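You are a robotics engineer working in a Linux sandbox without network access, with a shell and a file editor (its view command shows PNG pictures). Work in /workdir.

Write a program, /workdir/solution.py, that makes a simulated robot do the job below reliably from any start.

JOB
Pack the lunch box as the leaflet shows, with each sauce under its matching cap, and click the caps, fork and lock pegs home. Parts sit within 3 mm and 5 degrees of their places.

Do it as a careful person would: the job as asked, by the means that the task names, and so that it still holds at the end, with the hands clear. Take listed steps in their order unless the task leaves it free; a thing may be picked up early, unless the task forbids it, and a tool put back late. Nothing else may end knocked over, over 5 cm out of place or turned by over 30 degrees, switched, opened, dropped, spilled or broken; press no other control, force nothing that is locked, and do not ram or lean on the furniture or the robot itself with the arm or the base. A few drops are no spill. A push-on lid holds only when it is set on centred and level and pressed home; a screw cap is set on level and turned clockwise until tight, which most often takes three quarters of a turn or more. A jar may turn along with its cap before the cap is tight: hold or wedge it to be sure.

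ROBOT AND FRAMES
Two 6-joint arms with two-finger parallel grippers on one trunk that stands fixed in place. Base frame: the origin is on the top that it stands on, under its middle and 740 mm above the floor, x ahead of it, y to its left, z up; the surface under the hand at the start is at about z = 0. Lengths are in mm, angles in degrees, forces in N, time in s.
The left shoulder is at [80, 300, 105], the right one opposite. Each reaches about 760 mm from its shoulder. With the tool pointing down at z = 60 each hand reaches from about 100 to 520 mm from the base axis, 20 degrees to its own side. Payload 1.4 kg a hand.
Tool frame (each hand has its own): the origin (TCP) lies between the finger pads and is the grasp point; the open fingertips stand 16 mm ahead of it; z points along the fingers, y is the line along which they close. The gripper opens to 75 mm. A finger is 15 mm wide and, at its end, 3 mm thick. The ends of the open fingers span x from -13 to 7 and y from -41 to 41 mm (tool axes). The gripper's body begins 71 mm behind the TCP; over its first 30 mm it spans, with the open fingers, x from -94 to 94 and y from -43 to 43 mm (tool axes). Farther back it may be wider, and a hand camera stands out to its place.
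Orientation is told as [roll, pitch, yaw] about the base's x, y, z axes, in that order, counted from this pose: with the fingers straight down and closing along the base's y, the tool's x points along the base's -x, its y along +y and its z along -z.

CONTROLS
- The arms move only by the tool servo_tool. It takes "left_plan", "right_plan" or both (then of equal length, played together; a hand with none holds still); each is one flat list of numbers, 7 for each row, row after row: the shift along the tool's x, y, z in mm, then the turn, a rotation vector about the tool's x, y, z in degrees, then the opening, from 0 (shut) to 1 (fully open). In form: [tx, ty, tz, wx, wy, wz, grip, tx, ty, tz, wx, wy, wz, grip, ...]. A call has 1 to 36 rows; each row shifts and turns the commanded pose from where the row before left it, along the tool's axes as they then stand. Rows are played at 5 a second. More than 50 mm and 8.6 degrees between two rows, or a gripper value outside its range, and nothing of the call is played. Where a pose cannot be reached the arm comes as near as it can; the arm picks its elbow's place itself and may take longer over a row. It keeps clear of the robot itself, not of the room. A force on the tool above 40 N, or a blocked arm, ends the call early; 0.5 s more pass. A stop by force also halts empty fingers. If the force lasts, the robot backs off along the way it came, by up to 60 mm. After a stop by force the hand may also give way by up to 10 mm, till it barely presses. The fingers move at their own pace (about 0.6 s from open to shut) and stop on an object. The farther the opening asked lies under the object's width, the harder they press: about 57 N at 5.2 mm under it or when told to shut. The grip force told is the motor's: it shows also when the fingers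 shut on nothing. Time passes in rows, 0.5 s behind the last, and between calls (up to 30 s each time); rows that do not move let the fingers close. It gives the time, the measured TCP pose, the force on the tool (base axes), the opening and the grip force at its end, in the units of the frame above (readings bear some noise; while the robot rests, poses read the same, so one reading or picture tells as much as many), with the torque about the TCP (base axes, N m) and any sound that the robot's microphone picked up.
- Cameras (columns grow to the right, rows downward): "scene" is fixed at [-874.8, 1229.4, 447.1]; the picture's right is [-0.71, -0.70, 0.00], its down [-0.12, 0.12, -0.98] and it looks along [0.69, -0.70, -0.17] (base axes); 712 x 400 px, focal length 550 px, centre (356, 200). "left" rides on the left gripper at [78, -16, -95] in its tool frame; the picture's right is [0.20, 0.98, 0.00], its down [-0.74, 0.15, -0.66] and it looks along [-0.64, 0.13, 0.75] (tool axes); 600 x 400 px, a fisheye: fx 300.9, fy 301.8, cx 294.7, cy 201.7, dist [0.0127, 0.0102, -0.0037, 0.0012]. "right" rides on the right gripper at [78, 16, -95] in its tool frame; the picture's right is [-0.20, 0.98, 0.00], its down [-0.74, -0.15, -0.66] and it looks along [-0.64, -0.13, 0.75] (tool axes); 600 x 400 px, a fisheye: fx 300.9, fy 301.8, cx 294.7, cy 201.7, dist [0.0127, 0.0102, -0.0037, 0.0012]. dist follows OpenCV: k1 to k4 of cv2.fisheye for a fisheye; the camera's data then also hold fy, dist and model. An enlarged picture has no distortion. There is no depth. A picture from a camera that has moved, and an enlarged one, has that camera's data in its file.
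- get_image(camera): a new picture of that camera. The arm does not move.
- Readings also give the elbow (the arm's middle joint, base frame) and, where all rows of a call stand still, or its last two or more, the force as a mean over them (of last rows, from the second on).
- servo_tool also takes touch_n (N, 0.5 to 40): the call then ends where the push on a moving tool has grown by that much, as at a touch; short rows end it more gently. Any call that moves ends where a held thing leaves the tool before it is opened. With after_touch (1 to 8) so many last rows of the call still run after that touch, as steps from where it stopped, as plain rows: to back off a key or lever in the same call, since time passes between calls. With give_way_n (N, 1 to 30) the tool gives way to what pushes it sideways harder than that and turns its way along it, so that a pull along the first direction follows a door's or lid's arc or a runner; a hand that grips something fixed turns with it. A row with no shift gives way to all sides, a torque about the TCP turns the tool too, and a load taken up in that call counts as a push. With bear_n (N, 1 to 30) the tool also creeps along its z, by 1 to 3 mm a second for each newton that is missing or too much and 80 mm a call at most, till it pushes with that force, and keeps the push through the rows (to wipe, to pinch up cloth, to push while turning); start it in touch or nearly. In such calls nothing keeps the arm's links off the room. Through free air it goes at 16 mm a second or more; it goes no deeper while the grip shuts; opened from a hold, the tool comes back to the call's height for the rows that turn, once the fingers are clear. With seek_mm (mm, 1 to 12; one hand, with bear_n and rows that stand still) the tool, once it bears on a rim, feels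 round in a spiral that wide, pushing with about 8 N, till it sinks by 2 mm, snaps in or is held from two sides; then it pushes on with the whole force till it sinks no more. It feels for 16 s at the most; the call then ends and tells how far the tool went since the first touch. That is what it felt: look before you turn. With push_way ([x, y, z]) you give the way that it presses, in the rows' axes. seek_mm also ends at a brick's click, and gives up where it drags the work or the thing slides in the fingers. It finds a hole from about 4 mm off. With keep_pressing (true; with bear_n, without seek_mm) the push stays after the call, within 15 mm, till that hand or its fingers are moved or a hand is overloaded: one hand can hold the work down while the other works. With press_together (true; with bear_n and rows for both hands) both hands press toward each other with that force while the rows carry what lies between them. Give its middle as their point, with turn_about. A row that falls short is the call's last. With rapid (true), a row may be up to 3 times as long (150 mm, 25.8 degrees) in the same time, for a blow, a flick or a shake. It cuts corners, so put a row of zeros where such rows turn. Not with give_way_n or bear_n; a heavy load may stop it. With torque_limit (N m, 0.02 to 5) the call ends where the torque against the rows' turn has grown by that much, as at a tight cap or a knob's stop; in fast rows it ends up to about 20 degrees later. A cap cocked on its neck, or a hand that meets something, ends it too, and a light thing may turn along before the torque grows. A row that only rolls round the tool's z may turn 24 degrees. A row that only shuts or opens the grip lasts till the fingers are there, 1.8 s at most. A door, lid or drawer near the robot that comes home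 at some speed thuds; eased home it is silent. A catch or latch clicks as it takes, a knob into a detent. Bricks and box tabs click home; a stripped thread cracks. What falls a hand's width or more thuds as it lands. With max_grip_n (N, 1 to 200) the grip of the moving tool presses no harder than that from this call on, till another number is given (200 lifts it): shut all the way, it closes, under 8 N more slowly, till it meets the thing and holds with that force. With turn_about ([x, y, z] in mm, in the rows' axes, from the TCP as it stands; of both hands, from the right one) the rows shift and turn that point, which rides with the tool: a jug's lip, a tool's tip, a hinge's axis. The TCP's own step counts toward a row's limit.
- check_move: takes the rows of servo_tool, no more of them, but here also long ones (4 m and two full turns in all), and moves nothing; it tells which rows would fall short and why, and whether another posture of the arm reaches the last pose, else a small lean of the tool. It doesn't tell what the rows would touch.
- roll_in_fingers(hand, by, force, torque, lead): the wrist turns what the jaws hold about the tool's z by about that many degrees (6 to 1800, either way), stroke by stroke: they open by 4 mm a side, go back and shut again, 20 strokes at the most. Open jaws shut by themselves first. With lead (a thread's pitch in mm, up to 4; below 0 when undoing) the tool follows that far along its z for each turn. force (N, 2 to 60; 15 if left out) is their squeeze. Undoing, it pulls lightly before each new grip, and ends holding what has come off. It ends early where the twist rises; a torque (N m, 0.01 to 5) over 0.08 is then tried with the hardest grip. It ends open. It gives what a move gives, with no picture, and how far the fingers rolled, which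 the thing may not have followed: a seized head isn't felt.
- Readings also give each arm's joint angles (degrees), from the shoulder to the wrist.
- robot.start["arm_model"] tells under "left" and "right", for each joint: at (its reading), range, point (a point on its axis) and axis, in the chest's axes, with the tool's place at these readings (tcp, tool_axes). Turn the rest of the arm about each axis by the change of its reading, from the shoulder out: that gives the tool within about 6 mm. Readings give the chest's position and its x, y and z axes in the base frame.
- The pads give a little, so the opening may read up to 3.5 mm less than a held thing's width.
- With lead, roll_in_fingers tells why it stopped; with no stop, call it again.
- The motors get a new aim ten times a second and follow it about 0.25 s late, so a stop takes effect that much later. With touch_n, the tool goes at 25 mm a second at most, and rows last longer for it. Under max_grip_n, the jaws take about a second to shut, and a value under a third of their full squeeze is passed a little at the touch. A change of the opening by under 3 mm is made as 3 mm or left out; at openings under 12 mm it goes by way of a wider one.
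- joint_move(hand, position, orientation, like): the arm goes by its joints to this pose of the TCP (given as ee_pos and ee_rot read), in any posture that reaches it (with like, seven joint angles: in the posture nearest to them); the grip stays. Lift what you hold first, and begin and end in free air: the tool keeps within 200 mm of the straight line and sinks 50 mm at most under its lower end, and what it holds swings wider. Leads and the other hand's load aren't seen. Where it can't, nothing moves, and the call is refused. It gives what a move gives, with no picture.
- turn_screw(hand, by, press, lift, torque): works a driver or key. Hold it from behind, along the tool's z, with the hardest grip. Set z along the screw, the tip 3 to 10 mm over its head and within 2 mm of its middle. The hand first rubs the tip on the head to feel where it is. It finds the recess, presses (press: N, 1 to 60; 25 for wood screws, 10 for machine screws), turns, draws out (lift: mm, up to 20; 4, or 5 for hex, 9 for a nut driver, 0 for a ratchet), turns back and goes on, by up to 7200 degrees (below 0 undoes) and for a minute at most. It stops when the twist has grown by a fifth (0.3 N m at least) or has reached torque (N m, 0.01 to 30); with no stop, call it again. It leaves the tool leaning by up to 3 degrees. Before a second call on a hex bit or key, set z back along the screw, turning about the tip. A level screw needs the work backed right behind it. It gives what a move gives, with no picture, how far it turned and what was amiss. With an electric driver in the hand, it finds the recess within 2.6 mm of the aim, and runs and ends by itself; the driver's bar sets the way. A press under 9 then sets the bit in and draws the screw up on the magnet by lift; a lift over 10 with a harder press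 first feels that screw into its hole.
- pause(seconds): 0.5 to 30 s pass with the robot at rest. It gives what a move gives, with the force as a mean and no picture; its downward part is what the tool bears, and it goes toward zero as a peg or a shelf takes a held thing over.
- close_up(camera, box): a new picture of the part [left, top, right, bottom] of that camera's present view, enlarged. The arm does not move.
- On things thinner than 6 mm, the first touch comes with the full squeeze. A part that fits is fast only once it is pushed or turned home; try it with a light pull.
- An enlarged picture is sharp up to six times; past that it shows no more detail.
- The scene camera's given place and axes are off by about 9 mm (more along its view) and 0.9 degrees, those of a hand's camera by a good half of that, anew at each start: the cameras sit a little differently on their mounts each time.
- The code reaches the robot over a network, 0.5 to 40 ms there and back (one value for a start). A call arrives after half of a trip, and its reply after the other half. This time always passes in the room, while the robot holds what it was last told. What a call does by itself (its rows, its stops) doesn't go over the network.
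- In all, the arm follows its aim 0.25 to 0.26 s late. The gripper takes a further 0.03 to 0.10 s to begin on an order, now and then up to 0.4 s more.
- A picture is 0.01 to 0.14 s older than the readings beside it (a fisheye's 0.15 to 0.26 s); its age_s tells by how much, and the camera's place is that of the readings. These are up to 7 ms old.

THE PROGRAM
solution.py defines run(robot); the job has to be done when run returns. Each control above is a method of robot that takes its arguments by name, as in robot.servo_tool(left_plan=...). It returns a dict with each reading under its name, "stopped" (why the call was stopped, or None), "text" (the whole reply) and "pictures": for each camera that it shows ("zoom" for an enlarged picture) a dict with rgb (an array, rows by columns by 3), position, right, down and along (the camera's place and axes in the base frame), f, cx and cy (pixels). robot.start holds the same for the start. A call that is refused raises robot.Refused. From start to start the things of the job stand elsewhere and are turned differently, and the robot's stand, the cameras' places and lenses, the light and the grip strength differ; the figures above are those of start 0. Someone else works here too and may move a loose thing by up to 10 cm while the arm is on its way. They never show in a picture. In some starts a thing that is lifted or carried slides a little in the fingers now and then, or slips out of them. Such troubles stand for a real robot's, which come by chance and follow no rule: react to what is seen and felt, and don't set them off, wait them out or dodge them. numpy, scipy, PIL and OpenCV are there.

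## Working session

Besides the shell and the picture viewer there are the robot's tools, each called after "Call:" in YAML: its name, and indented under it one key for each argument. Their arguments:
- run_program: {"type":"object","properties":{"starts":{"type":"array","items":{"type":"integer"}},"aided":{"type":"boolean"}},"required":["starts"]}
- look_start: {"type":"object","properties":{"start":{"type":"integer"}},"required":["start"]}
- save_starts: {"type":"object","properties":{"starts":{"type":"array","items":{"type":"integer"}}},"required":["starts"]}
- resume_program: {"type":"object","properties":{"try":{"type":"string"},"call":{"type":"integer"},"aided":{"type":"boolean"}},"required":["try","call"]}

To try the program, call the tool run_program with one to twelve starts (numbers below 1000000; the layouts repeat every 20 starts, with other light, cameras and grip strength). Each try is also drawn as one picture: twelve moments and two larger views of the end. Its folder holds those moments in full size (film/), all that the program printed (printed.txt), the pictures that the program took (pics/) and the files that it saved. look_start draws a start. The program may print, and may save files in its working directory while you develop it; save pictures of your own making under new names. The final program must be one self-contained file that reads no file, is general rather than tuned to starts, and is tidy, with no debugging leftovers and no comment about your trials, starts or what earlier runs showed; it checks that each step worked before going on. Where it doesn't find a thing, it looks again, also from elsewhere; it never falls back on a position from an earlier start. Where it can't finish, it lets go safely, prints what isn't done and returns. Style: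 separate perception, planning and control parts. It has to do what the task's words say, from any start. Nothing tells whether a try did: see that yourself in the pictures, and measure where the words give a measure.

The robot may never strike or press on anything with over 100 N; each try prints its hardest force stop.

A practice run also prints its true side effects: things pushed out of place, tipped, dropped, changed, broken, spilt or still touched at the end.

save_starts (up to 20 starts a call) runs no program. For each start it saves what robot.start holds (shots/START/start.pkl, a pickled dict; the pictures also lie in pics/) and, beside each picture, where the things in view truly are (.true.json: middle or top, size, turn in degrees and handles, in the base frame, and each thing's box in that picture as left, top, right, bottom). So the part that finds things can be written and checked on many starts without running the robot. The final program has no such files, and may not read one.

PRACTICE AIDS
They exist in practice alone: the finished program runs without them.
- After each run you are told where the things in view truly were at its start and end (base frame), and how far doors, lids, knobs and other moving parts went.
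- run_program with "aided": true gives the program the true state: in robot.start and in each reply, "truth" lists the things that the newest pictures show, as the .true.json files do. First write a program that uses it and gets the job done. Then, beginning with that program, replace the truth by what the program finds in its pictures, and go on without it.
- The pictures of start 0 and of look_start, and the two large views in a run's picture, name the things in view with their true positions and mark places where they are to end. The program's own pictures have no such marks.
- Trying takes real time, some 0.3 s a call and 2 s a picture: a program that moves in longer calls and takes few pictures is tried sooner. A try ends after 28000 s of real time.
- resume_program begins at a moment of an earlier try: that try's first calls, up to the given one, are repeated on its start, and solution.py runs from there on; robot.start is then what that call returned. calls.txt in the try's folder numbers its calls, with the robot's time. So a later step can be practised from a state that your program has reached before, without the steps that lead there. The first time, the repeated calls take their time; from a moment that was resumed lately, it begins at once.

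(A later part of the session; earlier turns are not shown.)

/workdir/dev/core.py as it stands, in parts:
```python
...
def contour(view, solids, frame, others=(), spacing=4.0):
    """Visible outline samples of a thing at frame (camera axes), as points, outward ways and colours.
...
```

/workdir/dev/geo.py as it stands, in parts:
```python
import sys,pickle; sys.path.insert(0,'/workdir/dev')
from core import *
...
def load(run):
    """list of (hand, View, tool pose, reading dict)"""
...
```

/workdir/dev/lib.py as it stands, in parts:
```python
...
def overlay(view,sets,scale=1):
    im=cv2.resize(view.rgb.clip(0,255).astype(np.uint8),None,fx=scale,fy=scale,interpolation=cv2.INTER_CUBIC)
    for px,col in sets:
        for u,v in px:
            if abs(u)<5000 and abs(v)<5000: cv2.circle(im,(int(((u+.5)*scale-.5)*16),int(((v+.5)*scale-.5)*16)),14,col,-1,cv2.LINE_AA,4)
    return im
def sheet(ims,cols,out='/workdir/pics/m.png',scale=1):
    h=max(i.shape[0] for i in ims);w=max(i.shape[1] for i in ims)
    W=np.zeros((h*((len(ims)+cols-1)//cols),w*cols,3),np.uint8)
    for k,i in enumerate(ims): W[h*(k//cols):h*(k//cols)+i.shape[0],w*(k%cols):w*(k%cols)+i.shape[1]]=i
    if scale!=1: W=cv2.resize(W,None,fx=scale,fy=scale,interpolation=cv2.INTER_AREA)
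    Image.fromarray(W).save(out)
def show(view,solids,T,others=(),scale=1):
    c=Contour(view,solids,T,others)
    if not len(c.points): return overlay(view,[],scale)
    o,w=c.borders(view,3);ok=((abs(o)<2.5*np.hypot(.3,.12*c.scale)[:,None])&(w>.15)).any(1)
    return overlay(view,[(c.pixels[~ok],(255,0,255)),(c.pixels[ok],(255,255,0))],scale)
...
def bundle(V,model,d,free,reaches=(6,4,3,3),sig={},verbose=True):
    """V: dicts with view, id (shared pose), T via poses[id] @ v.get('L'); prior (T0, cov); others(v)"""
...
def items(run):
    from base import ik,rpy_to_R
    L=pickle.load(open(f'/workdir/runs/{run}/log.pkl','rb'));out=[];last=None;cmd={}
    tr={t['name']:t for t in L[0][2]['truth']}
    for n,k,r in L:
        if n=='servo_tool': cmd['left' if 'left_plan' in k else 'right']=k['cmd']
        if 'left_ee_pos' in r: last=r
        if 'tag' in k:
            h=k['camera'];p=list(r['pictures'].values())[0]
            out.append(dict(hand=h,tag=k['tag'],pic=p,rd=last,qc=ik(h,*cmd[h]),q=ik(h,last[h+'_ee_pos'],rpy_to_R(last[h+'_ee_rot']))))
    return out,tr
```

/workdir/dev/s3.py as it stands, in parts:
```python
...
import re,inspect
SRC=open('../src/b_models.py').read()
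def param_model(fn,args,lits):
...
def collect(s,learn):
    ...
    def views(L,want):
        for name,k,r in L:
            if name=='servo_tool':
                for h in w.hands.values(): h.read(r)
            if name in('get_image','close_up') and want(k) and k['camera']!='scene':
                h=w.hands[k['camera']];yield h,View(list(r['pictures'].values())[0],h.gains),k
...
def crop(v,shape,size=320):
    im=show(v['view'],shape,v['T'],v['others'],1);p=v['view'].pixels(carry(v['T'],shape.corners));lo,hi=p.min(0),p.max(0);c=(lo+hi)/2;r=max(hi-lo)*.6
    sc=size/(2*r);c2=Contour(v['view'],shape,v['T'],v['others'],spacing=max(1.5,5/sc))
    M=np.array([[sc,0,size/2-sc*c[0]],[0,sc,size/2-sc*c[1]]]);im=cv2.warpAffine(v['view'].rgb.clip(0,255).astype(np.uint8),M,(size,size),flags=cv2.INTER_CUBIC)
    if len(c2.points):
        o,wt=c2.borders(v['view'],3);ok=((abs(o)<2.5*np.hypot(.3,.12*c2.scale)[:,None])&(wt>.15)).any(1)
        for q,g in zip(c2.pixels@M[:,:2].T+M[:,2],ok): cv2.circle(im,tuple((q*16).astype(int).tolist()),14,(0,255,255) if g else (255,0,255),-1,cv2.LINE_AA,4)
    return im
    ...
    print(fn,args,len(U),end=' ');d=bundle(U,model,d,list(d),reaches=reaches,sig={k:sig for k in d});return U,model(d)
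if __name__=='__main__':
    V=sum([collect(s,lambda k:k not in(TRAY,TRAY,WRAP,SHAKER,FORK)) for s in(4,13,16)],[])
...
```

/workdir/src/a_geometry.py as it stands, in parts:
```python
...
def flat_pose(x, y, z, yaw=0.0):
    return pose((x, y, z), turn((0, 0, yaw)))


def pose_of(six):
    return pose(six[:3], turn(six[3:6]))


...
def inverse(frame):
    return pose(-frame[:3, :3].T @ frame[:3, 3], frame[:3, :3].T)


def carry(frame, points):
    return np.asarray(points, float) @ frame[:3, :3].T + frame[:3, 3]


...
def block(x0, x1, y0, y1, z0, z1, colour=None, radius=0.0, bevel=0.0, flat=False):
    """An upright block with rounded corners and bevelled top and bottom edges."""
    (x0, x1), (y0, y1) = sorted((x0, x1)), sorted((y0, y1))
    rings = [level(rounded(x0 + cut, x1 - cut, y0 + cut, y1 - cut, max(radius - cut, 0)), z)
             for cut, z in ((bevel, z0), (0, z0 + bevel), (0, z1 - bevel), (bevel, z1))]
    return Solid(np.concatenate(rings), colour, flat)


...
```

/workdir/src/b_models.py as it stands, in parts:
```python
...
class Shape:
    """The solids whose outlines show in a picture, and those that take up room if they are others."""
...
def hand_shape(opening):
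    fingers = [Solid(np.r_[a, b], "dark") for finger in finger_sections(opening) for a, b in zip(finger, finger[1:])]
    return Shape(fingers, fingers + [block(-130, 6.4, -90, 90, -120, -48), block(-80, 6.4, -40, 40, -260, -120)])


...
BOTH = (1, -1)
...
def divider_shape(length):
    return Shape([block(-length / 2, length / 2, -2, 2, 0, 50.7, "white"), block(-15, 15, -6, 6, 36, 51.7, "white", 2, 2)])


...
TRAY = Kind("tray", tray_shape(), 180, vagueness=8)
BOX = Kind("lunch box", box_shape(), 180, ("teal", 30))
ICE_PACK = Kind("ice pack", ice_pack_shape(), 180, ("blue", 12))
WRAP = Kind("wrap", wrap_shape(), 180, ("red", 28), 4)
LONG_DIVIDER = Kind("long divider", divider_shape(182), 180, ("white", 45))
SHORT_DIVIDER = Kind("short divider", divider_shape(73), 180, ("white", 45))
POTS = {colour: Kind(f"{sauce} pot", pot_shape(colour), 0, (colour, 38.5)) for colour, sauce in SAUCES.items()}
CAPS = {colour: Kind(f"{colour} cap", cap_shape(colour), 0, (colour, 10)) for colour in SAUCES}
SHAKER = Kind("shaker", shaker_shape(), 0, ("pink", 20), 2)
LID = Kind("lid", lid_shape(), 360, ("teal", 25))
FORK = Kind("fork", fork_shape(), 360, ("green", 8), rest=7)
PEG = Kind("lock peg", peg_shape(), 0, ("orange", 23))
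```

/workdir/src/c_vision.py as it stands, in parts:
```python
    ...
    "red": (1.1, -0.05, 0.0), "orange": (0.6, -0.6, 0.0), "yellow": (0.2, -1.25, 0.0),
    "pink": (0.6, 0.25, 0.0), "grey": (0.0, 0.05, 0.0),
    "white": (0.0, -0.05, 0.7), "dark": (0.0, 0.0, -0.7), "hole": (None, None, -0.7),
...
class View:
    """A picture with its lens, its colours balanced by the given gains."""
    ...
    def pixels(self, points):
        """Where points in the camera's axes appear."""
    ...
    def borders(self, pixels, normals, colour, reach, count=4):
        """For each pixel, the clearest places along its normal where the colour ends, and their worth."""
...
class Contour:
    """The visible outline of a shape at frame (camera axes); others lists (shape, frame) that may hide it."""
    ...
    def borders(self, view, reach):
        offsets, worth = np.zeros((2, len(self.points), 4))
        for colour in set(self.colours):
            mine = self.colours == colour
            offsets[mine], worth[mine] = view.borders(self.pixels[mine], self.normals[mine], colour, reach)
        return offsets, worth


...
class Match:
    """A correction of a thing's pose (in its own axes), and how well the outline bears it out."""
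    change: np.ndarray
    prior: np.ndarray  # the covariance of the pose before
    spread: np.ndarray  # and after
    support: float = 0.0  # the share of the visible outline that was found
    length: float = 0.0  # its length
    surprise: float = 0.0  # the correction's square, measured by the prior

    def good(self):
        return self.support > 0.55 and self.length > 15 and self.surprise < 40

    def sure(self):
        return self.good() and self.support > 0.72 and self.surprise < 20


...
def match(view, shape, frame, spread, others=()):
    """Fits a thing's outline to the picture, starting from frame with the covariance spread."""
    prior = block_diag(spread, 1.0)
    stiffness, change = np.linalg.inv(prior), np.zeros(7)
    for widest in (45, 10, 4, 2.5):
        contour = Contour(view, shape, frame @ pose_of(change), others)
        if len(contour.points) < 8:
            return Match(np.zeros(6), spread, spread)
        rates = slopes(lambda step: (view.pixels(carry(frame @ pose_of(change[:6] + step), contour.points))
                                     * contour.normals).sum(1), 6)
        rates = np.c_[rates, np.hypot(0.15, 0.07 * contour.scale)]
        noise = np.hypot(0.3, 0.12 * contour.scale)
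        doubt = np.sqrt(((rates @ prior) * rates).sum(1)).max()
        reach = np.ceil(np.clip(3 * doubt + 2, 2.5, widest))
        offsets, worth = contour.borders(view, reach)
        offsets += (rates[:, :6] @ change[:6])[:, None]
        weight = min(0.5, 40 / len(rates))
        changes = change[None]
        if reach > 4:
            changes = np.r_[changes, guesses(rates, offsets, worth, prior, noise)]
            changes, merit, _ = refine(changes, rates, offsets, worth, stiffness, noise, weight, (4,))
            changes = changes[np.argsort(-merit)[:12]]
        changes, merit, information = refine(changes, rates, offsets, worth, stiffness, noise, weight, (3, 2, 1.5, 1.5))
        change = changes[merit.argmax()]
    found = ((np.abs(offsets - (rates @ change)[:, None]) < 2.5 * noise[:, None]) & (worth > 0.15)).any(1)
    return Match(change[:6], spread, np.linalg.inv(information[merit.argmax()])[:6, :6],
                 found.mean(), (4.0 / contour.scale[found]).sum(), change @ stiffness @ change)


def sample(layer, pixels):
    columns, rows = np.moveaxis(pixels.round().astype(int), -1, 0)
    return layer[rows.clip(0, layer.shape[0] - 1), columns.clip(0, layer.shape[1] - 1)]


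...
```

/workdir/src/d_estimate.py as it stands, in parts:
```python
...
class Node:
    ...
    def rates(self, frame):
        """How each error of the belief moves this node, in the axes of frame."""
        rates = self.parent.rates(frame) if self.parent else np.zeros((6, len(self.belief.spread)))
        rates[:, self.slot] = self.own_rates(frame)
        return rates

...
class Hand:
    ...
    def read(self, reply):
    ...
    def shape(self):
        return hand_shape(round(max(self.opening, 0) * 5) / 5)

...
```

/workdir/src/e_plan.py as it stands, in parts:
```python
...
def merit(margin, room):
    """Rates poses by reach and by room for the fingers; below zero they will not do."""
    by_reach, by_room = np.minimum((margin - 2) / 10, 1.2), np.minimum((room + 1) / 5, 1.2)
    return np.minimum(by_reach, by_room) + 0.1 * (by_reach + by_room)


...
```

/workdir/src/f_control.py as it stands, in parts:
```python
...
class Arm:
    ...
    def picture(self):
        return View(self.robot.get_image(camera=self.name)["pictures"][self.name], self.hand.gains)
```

View /workdir/start0/pics/000_scene.png

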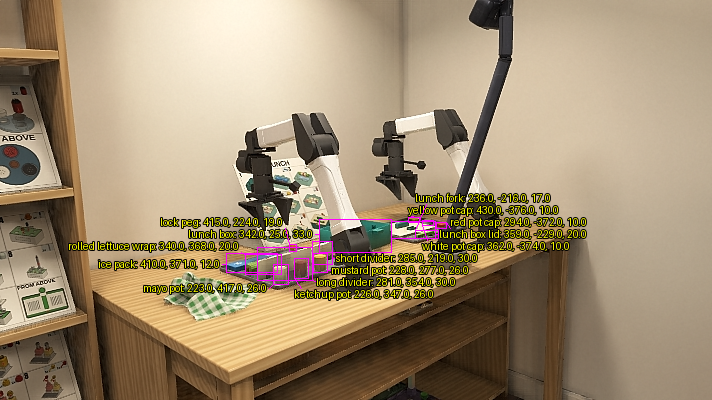

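```bash
cd /workdir && cat > dev/v.py <<'EOF'
"""v.py run [list | idx... | name substring]: overlays of logged sightings"""
import os,sys
sys.path.insert(0,'/workdir/dev')
from lib import *
KINDS={k.name:k for k in [TRAY,BOX,ICE_PACK,WRAP,LONG_DIVIDER,SHORT_DIVIDER,*POTS.values(),*CAPS.values(),SHAKER,LID,FORK,PEG]}
class Run:
    def __init__(s,name):
        s.dir=glob.glob(f'/workdir/runs/{name}*')[0] if '_' not in name else f'/workdir/runs/{name}'
        s.L,s.N=pickle.load(open(s.dir+'/log.pkl','rb'))
        fs=[f for f in sorted(glob.glob(s.dir+'/pics/*.png'),key=lambda f:int(os.path.basename(f).split('_')[0])) if not os.path.basename(f).startswith('000')]
        ids=[i for i,(n,k,r) in enumerate(s.L) if n in('get_image','close_up')]
        s.files=dict(zip(ids,fs));s.ok=len(ids)==len(fs)
        s.S={}
        for i,a,k in s.N:
            if a[0]=='sight': s.S.setdefault(i,[]).append((a[1],k))
    def view(s,i,gains=None):
        p=dict(list(s.L[i][2]['pictures'].values())[0]);p['rgb']=np.array(Image.open(s.files[i]).convert('RGB'))
        if gains is None: gains=s.S[i][0][1]['gains'] if i in s.S else (1,1,1)
        return View(p,gains)
    def others(s,k): return [(hand_shape(round(max(o,0)*5)/5),T) for o,T in k['hands']]+[(KINDS[n].shape,T) for n,T in k['others']]
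    def draw(s,i,scale=1,only=None):
        v=s.view(i);sets=[];best={}
        for n,k in s.S.get(i,[]):
            if only and only not in n: continue
            if n not in best or k['support']>=best[n]['support'] or k['found']: best[n]=k
        for n,k in best.items():
            c=Contour(v,KINDS[n].shape,k['frame']@pose_of(k['change']),s.others(k))
            if not len(c.points): continue
            o,wt=c.borders(v,3);ok=((abs(o)<2.5*np.hypot(.3,.12*c.scale)[:,None])&(wt>.15)).any(1)
            sets+=[(c.pixels[~ok],(255,0,255)),(c.pixels[ok],(255,255,0))]
        im=overlay(v,sets,scale);cv2.putText(im,str(i),(5,22),0,.7,(255,0,255),2);return im
if __name__=='__main__':
    R=Run(sys.argv[1]);a=sys.argv[2:]
    if not a:
        print(R.ok)
        for i in R.files: print(i,os.path.basename(R.files[i]),' '.join(f"{n}:{k['support']:.2f}" for n,k in R.S.get(i,[]))[:170])
    else:
        sc=1;cols=3
        for x in list(a):
            if x.startswith('s='): sc=float(x[2:]);a.remove(x)
            if x.startswith('c='): cols=int(x[2:]);a.remove(x)
        sheet([R.draw(int(i),sc) for i in a],min(cols,len(a)))
EOF
OMP_NUM_THREADS=1 python3 dev/v.py 013; python3 - <<'EOF'
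import pickle
L,N=pickle.load(open('/workdir/runs/013_start0/log.pkl','rb'))
print(len(L))
for n,k,r in L[-3:]: print(n,{a:(b if a!='left_plan' else len(b)) for a,b in k.items()},r['text'][:900])
for t in L[0][2]['truth']: print(t)
EOF
```

```text
True
3 004_left.png 
5 006_left.png 
7 008_left.png 
10 012_right.png 
12 014_right.png 
14 016_right.png 
16 019_left.png lunch box:0.89 lunch box:0.16 lunch box:0.21 lunch box:0.12 lunch box:0.18
18 022_left.png lunch box:0.90
21 026_left.png lunch box:1.00
25 032_right.png lunch box:0.90
27 035_right.png lunch box:0.92
30 039_right.png lunch box:0.84
33 044_right.png tray:0.95 tray:0.95 tray:0.55 tray:0.94 tray:0.49 lid:0.96 lid:0.80 lid:0.46 lid:0.12 lid:0.39 fork:0.78 fork:0.26 fork:0.79 fork:0.25 fork:0.25 red cap:0.91 red cap:0.88
35 047_right.png tray:0.86 lid:0.94 fork:0.00 red cap:0.95 yellow cap:0.84 white cap:1.00
38 051_left.png tray:0.80 tray:0.53 tray:0.29 tray:0.42 tray:0.80 long divider:0.57 long divider:0.58 long divider:0.71 long divider:0.40 long divider:0.38 ice pack:0.89 ice pack:0.89 ic
40 054_left.png tray:0.93 long divider:0.36 long divider:0.64 long divider:0.39 long divider:0.33 long divider:0.69 ice pack:0.94 wrap:0.85 short divider:0.72 short divider:0.62 short di
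42 057_left.png tray:0.79 long divider:0.42 long divider:0.40 long divider:0.42 long divider:0.63 long divider:0.40 ice pack:0.93 wrap:0.83 short divider:0.50 short divider:0.69 short di
44 060_left.png tray:0.71 long divider:0.43 long divider:0.51 long divider:0.37 long divider:0.50 long divider:0.65 ice pack:0.95 wrap:0.95 short divider:0.57 short divider:0.53 short di
46 063_left.png tray:0.99 long divider:0.52 long divider:0.25 long divider:0.27 long divider:0.24 long divider:0.23 ice pack:0.89 wrap:0.90 short divider:0.58 short divider:0.57 short di
48 066_left.png tray:0.99 long divider:0.23 long divider:0.45 long divider:0.32 long divider:0.30 long divider:0.31 ice pack:0.97 wrap:0.91 short divider:0.44 short divider:0.48 short di
50 069_left.png tray:0.81 long divider:0.60 long divider:0.54 long divider:0.62 long divider:0.62 long divider:0.78 ice pack:0.89 wrap:0.71 short divider:0.29 short divider:0.56 short di
53 073_left.png lunch box:0.95
55 075_left.png lunch box:0.96
66 087_left.png lunch box:0.99
69 091_left.png ice pack:0.97
71 093_left.png ice pack:0.99
80 103_left.png ice pack:0.97 lunch box:0.99
90 113_left.png ice pack:0.92 lunch box:1.00
95 119_left.png ice pack:0.89 lunch box:1.00
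100 124_left.png ice pack:0.95 lunch box:0.99
108 132_left.png lunch box:0.99 ice pack:0.73
111 136_left.png wrap:0.82
113 138_left.png wrap:0.79
118
servo_tool {'left_plan': 28, 'max_grip_n': 25.0} time_s: 303.9
left_ee_pos: [342.5, 373.1, 35.4]
left_ee_rot: [0.2, -2.1, 94.4]
left_force: [0.3, 0.6, 0.5]
left_wrist_torque: [0.01, 0.0, 0.0]
left_width: 47.7
left_finger_force: 0.0
left_joint angles: [-21.6, 9.7, 0.0, 114.5, 55.4, 92.1, 72.8]
left_elbow: [119.9, 324.1, 365.0]
right_ee_pos: [242.4, -311.2, 154.4]
right_ee_rot: [0.4, -1.6, -1.4]
right_force: [0.7, 0.1, 0.0]
right_wrist_torque: [0.01, -0.03, -0.03]
right_width: 75.0
right_finger_force: 0.1
right_joint angles: [-3.4, -10.9, 0.0, 107.5, 81.9, 89.5, -2.0]
right_elbow: [29.9, -298.0, 364.0]
left joints allow a turn about the tool's z of: [200.0, -40.0]
chest position: [-0.0, -0.1, 105.0]
chest axes: [[1.0, 0.0, 0.0], [0.0, 1.0, 0.0], [0.0, 0.0, 1.0]]
servo_tool {'left_plan': 21, 'max_grip_n': 25.0} time_s: 305.0
left_ee_pos: [341.1, 373.7, 29.5]
left_ee_rot: [0.7, -2.3, 95.0]
left_force: [-0.8, -0.4, -0.6]
left_wrist_torque: [0.01, 0.0, 0.0]
left_width: 47.7
left_finger_force: 0.0
left_joint angles: [-21.6, 10.2, 0.0, 115.3, 54.4, 92.4, 73.4]
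left_elbow: [121.9, 325.1, 365.0]
right_ee_pos: [242.4, -311.2, 154.4]
right_ee_rot: [0.4, -1.6, -1.4]
right_force: [-0.2, -0.4, 0.3]
right_wrist_torque: [-0.01, 0.0, 0.03]
right_width: 75.0
right_finger_force: 0.0
right_joint angles: [-3.4, -10.9, 0.0, 107.5, 81.9, 89.5, -2.0]
right_elbow: [29.9, -298.0, 364.0]
left joints allow a turn about the tool's z of: [200.0, -40.0]
chest position: [-0.0, -0.1, 105.0]
chest axes: [[1.0, 0.0, 0.0], [0.0, 1.0, 0.0], [0.0, 0.0, 1.0]]
servo_tool {'left_plan': 14, 'max_grip_n': 4.5} time_s: 306.9
left_ee_pos: [340.4, 373.3, 26.9]
left_ee_rot: [1.0, -2.4, 95.1]
left_force: [-0.5, 0.2, -0.3]
left_mean force: [-0.29, -0.2, 0.45]
left_wrist_torque: [-0.03, -0.02, -0.04]
left_width: 29.4
left_finger_force: 6.6
left_joint angles: [-21.5, 10.4, 0.0, 115.6, 54.2, 92.6, 73.5]
left_elbow: [123.1, 325.1, 364.9]
right_ee_pos: [242.4, -311.2, 154.4]
right_ee_rot: [0.4, -1.6, -1.4]
right_force: [0.9, -0.4, -0.6]
right_mean force: [0.2, 0.03, -0.06]
right_wrist_torque: [-0.02, 0.02, -0.01]
right_width: 75.0
right_finger_force: 0.0
right_joint angles: [-3.4, -10.9, 0.0, 107.5, 81.9, 89.5, -2.0]
right_elbow: [29.9, -298.0, 364.0]
left joints allow a turn about the tool's z of: [200.0, -40.0]
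chest position: [-0.0, -0.1, 105.0]
chest axes: [[1.0, 0.0, 0.0], [0.0, 1.0, 0.0], [0.0, 0.0, 1.0]]
{'name': 'lunch box', 'centre': [342.0, 25.0, 33.0], 'size': [190.0, 198.0, 66.0], 'yaw': 97.0, 'tilt': 0, 'foot_top_z': [0.0, 66.0]}
{'name': 'ice pack', 'centre': [410.0, 371.0, 12.0], 'size': [156.0, 48.0, 16.0], 'yaw': -88.0, 'tilt': 0, 'foot_top_z': [4.0, 20.0]}
{'name': 'rolled lettuce wrap', 'centre': [340.0, 368.0, 20.0], 'size': [140.0, 36.0, 32.0], 'yaw': -88.0, 'tilt': 0, 'foot_top_z': [4.0, 36.0]}
{'name': 'long divider', 'centre': [281.0, 354.0, 30.0], 'size': [182.0, 12.0, 52.0], 'yaw': -88.0, 'tilt': 0, 'foot_top_z': [4.0, 56.0]}
{'name': 'short divider', 'centre': [285.0, 219.0, 30.0], 'size': [73.0, 12.0, 52.0], 'yaw': -88.0, 'tilt': 0, 'foot_top_z': [4.0, 56.0]}
{'name': 'ketchup pot', 'centre': [226.0, 347.0, 26.0], 'size': [36.0, 36.0, 44.0], 'yaw': -88.0, 'tilt': 0, 'foot_top_z': [4.0, 48.0]}
{'name': 'mustard pot', 'centre': [228.0, 277.0, 26.0], 'size': [36.0, 36.0, 44.0], 'yaw': -88.0, 'tilt': 0, 'foot_top_z': [4.0, 48.0]}
{'name': 'mayo pot', 'centre': [223.0, 417.0, 26.0], 'size': [36.0, 36.0, 44.0], 'yaw': -88.0, 'tilt': 0, 'foot_top_z': [4.0, 48.0]}
{'name': 'mini shaker', 'centre': [229.0, 207.0, 29.0], 'size': [21.0, 21.0, 49.0], 'yaw': -88.0, 'tilt': 0, 'foot_top_z': [4.0, 53.0]}
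{'name': 'lunch box lid', 'centre': [359.0, -229.0, 20.0], 'size': [190.0, 198.0, 31.0], 'yaw': -92.0, 'tilt': 0, 'foot_top_z': [4.0, 35.0]}
{'name': 'red pot cap', 'centre': [294.0, -372.0, 10.0], 'size': [41.0, 41.0, 12.0], 'yaw': -92.0, 'tilt': 0, 'foot_top_z': [4.0, 16.0]}
{'name': 'yellow pot cap', 'centre': [430.0, -376.0, 10.0], 'size': [41.0, 41.0, 12.0], 'yaw': -92.0, 'tilt': 0, 'foot_top_z': [4.0, 16.0]}
{'name': 'white pot cap', 'centre': [362.0, -374.0, 10.0], 'size': [41.0, 41.0, 12.0], 'yaw': -92.0, 'tilt': 0, 'foot_top_z': [4.0, 16.0]}
{'name': 'lunch fork', 'centre': [236.0, -216.0, 17.0], 'size': [128.0, 24.0, 11.0], 'yaw': -92.0, 'tilt': 0, 'foot_top_z': [11.0, 22.0]}
{'name': 'lock peg', 'centre': [415.0, 224.0, 19.0], 'size': [18.0, 18.0, 30.0], 'yaw': -88.0, 'tilt': 0, 'foot_top_z': [4.0, 34.0]}
{'name': 'lock peg', 'centre': [350.0, 221.0, 19.0], 'size': [18.0, 18.0, 30.0], 'yaw': -88.0, 'tilt': 0, 'foot_top_z': [4.0, 34.0]}
```

```bash
cd /workdir && OMP_NUM_THREADS=1 python3 dev/v.py 013 38 40 42 44 46 48 50 111 113
```

```text
(no output)
```

View /workdir/pics/m.png

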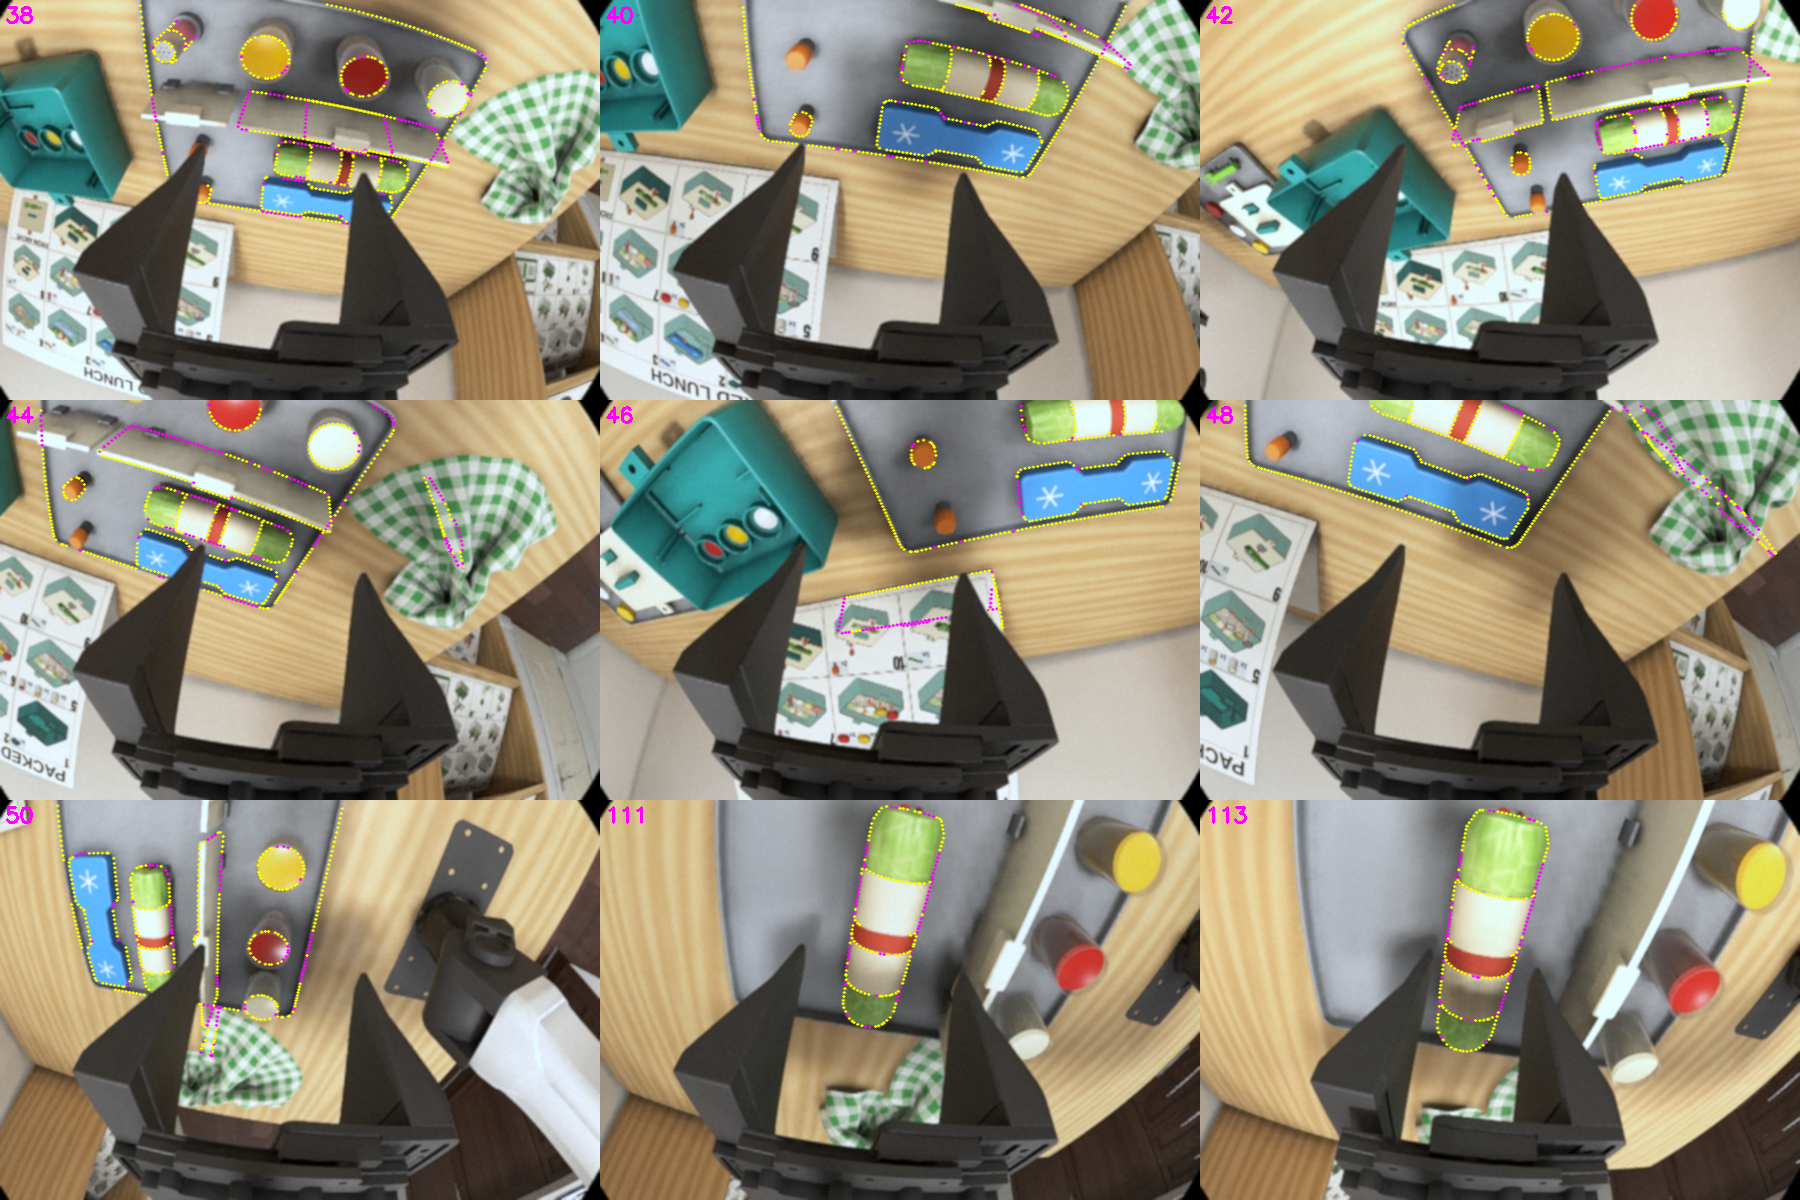

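```bash
cd /workdir && python3 - <<'EOF'
from PIL import Image
import numpy as np
d='runs/013_start0/pics/'
cs=[('051_left',(130,60,460,190)),('057_left',(240,30,570,160)),('060_left',(10,0,340,130)),('069_left',(130,0,260,330))]
W=Image.new('RGB',(1320,520*2+0))
ims=[]
for f,b in cs:
    i=Image.open(d+f+'.png').convert('RGB').crop(b)
    if i.height>i.width: i=i.rotate(90,expand=True)
    ims.append(i.resize((i.width*3,i.height*3),Image.BICUBIC))
W=Image.new('RGB',(990*2,390*2))
for k,i in enumerate(ims): W.paste(i,(990*(k%2),390*(k//2)))
W.save('pics/m.png')
EOF
ls runs/011_start4 runs/011_start4/pics | head -20
```

```text
runs/011_start4:
calls.txt
film
film.png
log.pkl
printed.txt
solution.pyls: cannot access 'runs/011_start4/pics': No such file or directory
```

View /workdir/pics/m.png

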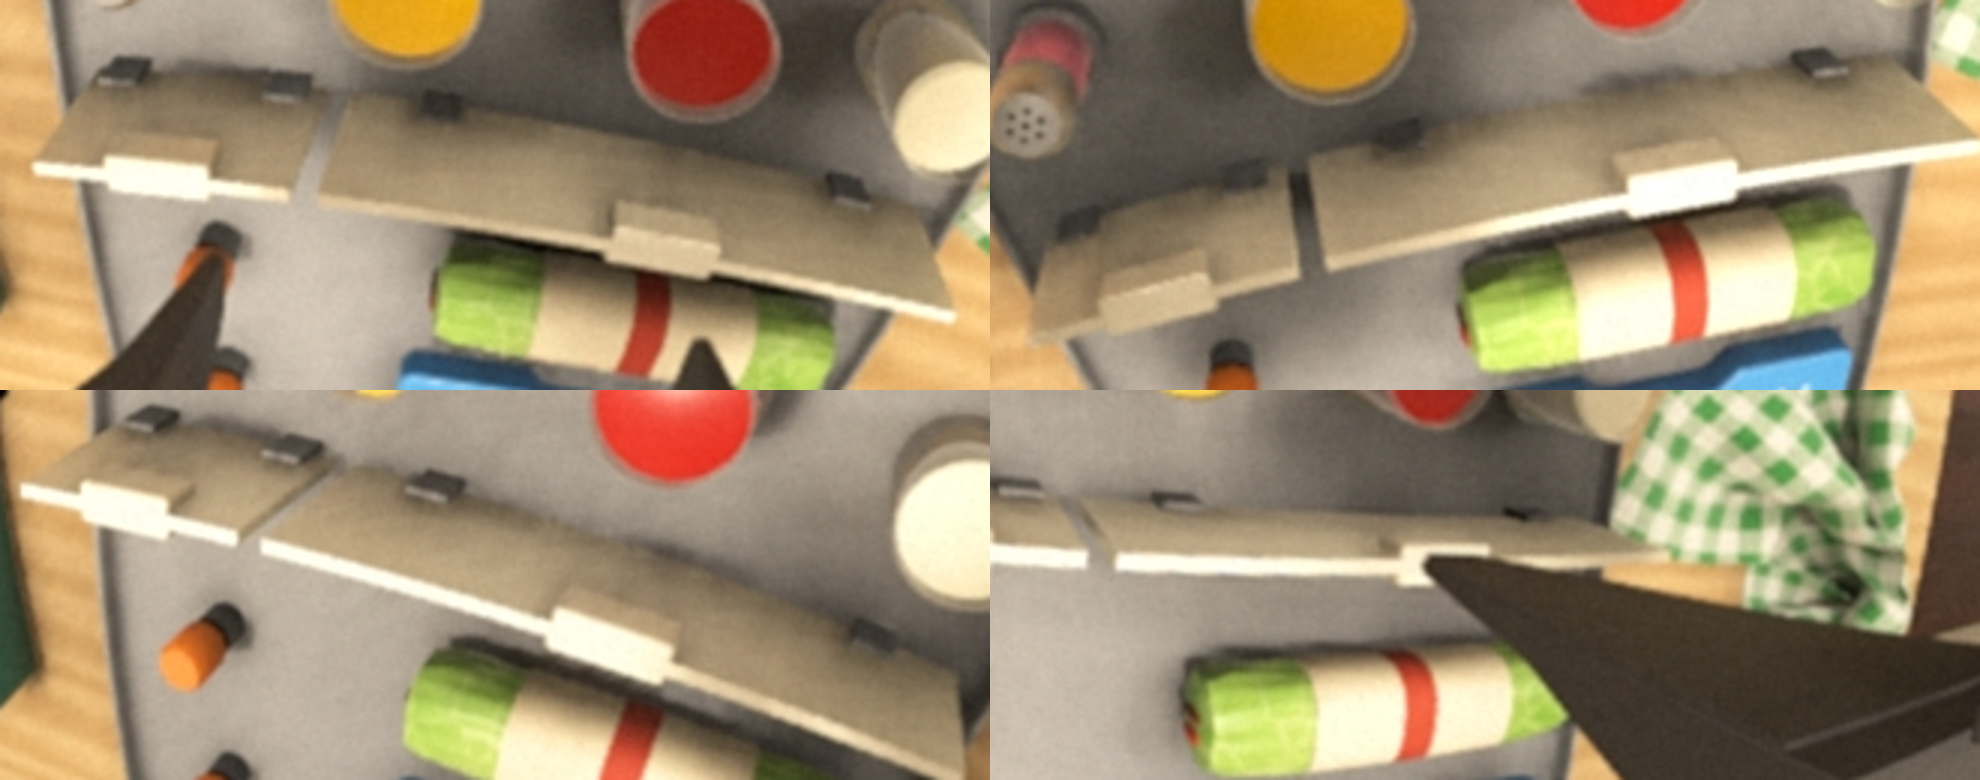

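```bash
cd /workdir && python3 - <<'EOF'
import re
def sub(f,a,b,n=1):
    s=open(f).read(); assert a in s,(f,a); open(f,'w').write(s.replace(a,b,n))
sub('src/b_models.py','''    return Shape([block(-length / 2, length / 2, -2, 2, 0, 50.7, "white"), block(-15, 15, -6, 6, 36, 51.7, "white", 2, 2)])
''','''    body = [block(-length / 2, length / 2, -2, 2, 0, 50.7, "cream"), block(-15, 15, -6, 6, 36, 51.7, "cream", 1, 1)]
    tops = [block(s * 15, s * length / 2, -2, 2, 50.65, 50.7, "white", flat=True) for s in BOTH]
    return Shape(body + tops + [block(-14.7, 14.7, -5.7, 5.7, 51.45, 51.5, "white", 1, flat=True)])
''')
sub('src/c_vision.py','''"pink": (0.6, 0.25, 0.0), "grey": (0.0, 0.05, 0.0),''','''"pink": (0.6, 0.25, 0.0), "grey": (0.0, 0.05, 0.0), "cream": (0.03, -0.17, 0.25),''')
sub('src/c_vision.py','''    length: float = 0.0  # its length
''','''    length: float = 0.0  # its length
    weakest: float = 0.0  # that share among the parts that fix its place along x, or else along y
''')
sub('src/c_vision.py','''    return Match(change[:6], spread, np.linalg.inv(information[merit.argmax()])[:6, :6],
                 found.mean(), (4.0 / contour.scale[found]).sum(), change @ stiffness @ change)''','''    sideways = (rates[:, :2] / contour.scale[:, None]) ** 2
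    return Match(change[:6], spread, np.linalg.inv(information[merit.argmax()])[:6, :6], found.mean(),
                 (4.0 / contour.scale[found]).sum(), (found @ sideways / (sideways.sum(0) + 1)).min(), change @ stiffness @ change)''')
EOF
cat > dev/d1.py <<'EOF'
from v import *
R=Run('013');tr={t['name']:t for t in R.L[0][2]['truth']}
ims=[]
for i in [38,40,42,44,50,111]:
    v=R.view(i);k=R.S[i][-1][1];cam=inverse(k['camera'])
    oth=[o for o in R.others(k) if o[0] is not LONG_DIVIDER.shape]
    sets=[]
    for kind in (LONG_DIVIDER,SHORT_DIVIDER):
        t=tr[kind.name];T=cam@flat_pose(*t['centre'][:2],4,t['yaw'])
        cov=np.diag(np.square([6,6,2,1,1,3]))
        m=match(v,kind.shape,T,cov,oth)
        print(i,kind.name,m.change,round(m.support,2),round(m.weakest,2),round(m.length))
        c=Contour(v,kind.shape,T@pose_of(m.change),oth)
        if len(c.points):
            o,wt=c.borders(v,3);ok=((abs(o)<2.5*np.hypot(.3,.12*c.scale)[:,None])&(wt>.15)).any(1)
            sets+=[(c.pixels[~ok],(255,0,255)),(c.pixels[ok],(0,255,255))]
            p=v.pixels(carry(T@pose_of(m.change),[(10,0,20),(-25,0,25),(25,0,25)]));rgb=np.log(sample(v.rgb,p)+12);print('   side',(rgb[:,[0,2]]-rgb[:,[1]]).ravel(),rgb[:,1])
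    ims.append(overlay(v,sets,1.5)[:400] if i!=50 and i!=111 else overlay(v,sets,1.5)[:400])
sheet(ims,2)
EOF
cd dev && OMP_NUM_THREADS=1 python3 d1.py
```

```text
38 long divider [ 0.99 -6.08  1.88  0.47  0.29  0.6 ] 0.79 0.64 610
   side [ 0.03 -0.11  0.05 -0.12  0.04 -0.11] [4.87 4.91 5.03]
38 short divider [ 1.24 -2.96  0.98  1.73 -0.24 -0.06] 0.58 0.53 220
   side [ 0.05 -0.09  0.04 -0.11  0.06 -0.13] [4.88 5.01 4.99]
40 long divider [-1.27 -0.94 -0.76  0.59  0.87  0.06] 0.84 0.38 404
   side [ 0.04 -0.1   0.02 -0.09  0.01 -0.08] [4.92 5.28 5.31]
40 short divider [0. 0. 0. 0. 0. 0.] 0.0 0.0 0
42 long divider [-0.91 -2.63  1.14  0.23  0.49  0.34] 0.69 0.63 533
   side [ 0.04 -0.1   0.04 -0.12  0.03 -0.1 ] [4.99 5.08 5.11]
42 short divider [-0.62 -1.98  1.14  0.47 -0.72 -0.87] 0.67 0.63 255
   side [ 0.06 -0.09  0.04 -0.13  0.08 -0.14] [4.81 5.01 4.93]
44 long divider [-1.9  -2.44  1.72  0.64  0.04  0.05] 0.72 0.61 584
   side [ 0.04 -0.11  0.04 -0.11  0.02 -0.11] [4.97 5.03 5.11]
44 short divider [-0.76 -0.35 -1.12  0.46  0.19 -0.35] 0.46 0.27 112
   side [ 0.04 -0.09  0.03 -0.11  0.06 -0.14] [4.91 5.17 5.01]
50 long divider [-1.99 -1.32  0.17  0.4   0.42  0.07] 0.8 0.59 459
   side [ 0.03 -0.1   0.02 -0.1   0.02 -0.1 ] [5.04 5.15 5.16]
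50 short divider [-2.23  0.12 -0.18  1.08  0.42  0.27] 0.73 0.68 67
   side [ 0.05 -0.1   0.03 -0.1   0.04 -0.1 ] [4.99 5.14 4.95]
111 long divider [-1.99 -3.07  0.4   0.31 -0.11 -0.33] 0.68 0.41 328
   side [ 0.04 -0.16  0.07 -0.18  0.03 -0.16] [4.83 4.69 4.92]
111 short divider [0. 0. 0. 0. 0. 0.] 0.0 0.0 0
```

View /workdir/pics/m.png

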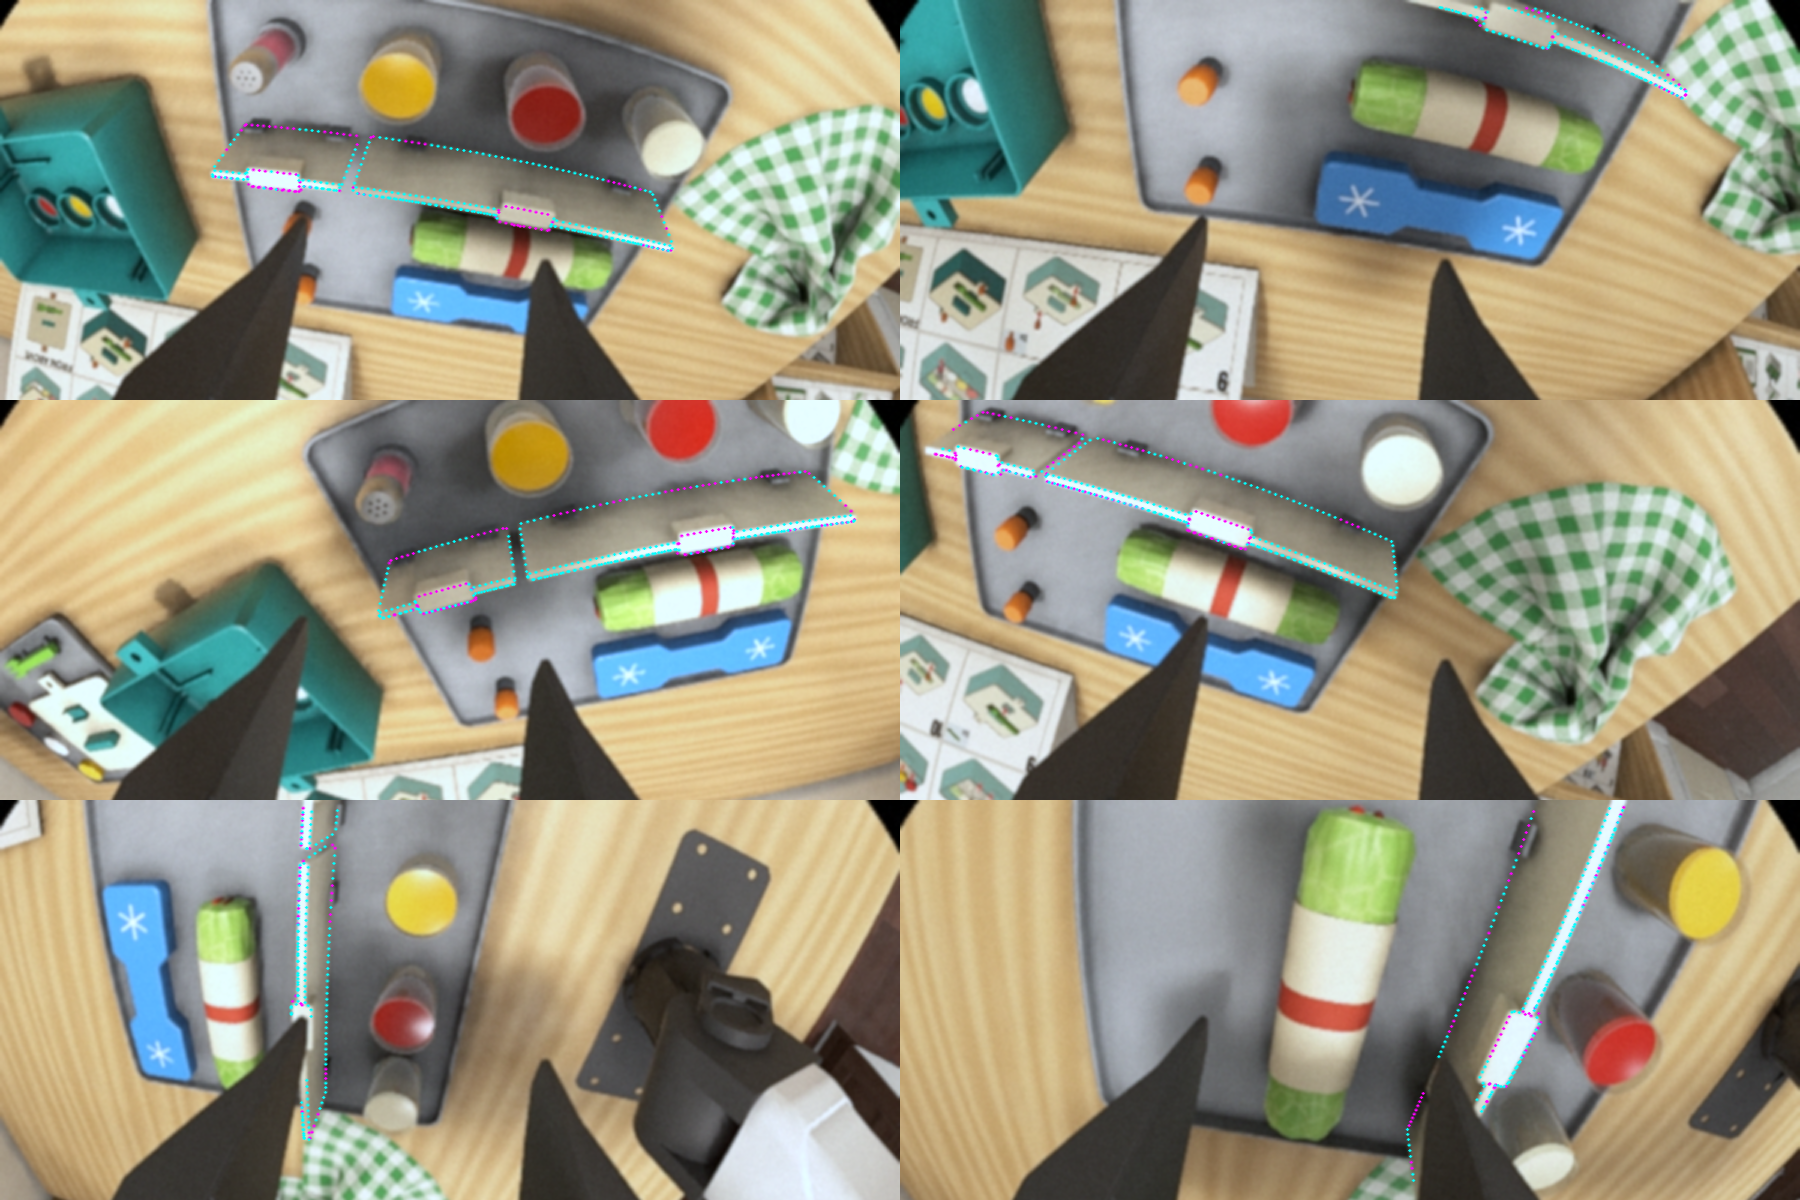

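```bash
cd /workdir && cat > dev/d2.py <<'EOF'
from v import *
R=Run('013');tr={t['name']:t for t in R.L[0][2]['truth']}
def model(d,v):
    length=d['L'] if v['key'] else d['l']
    body = [block(-length / 2, length / 2, -d['t'], d['t'], 0, d['z'], "cream"), block(-d['hx'], d['hx'], -d['hy'], d['hy'], 36, d['hz'], "cream", 1.01, 1)]
    tops = [block(s * d['hx'], s * length / 2, -d['t2'], d['t2'], d['z']-.05, d['z'], "white", flat=True) for s in BOTH]
    return Shape(body + tops + [block(-d['tx'], d['tx'], -d['ty'], d['ty'], d['tz']-.05, d['tz'], "white", .5, flat=True)])
V=[]
for i in [38,40,42,44,50,111,113,69,71]:
    v=R.view(i);k=R.S[i][-1][1];cam=inverse(k['camera'])
    oth=[o for o in R.others(k) if o[0] is not LONG_DIVIDER.shape]
    for kind in (LONG_DIVIDER,SHORT_DIVIDER):
        t=tr[kind.name];T=cam@flat_pose(*t['centre'][:2],4,t['yaw'])
        cov=np.diag(np.square([6,6,2,1,1,3]))
        m=match(v,kind.shape,T,cov,oth)
        if m.length>100: V.append(dict(view=v,T=T@pose_of(m.change),others=oth,key=kind is LONG_DIVIDER,prior=(T,cov)))
d=dict(L=182,l=73,t=2,z=50.7,hx=15,hy=6,hz=51.7,t2=2,tx=14.5,ty=5,tz=51.5)
d=bundle(V,model,d,['t','z','hx','hy','hz','t2','tx','ty','tz'],sig=dict(z=1))
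ims=[]
for v in V:
    S=model(d,v);im=show(v['view'],S,v['T'],v['others'],5);c=v['view'].pixels(carry(v['T'],(0,0,48)))*5
    im=np.pad(im,((300,300),(300,300),(0,0)));c=c.astype(int)+300
    if 200<c[1]<im.shape[0]-200 and 220<c[0]<im.shape[1]-220: ims.append(im[c[1]-170:c[1]+170,c[0]-220:c[0]+220])
sheet(ims,4)
EOF
cd dev && OMP_NUM_THREADS=1 python3 d2.py
```

```text
n 1644 med 0.089 p90 0.4 t=2.07(0.07) z=50.90(0.36) hx=14.39(0.28) hy=5.76(0.21) hz=51.03(0.43) t2=2.08(0.03) tx=14.63(0.13) ty=5.78(0.07) tz=50.11(0.36)
```

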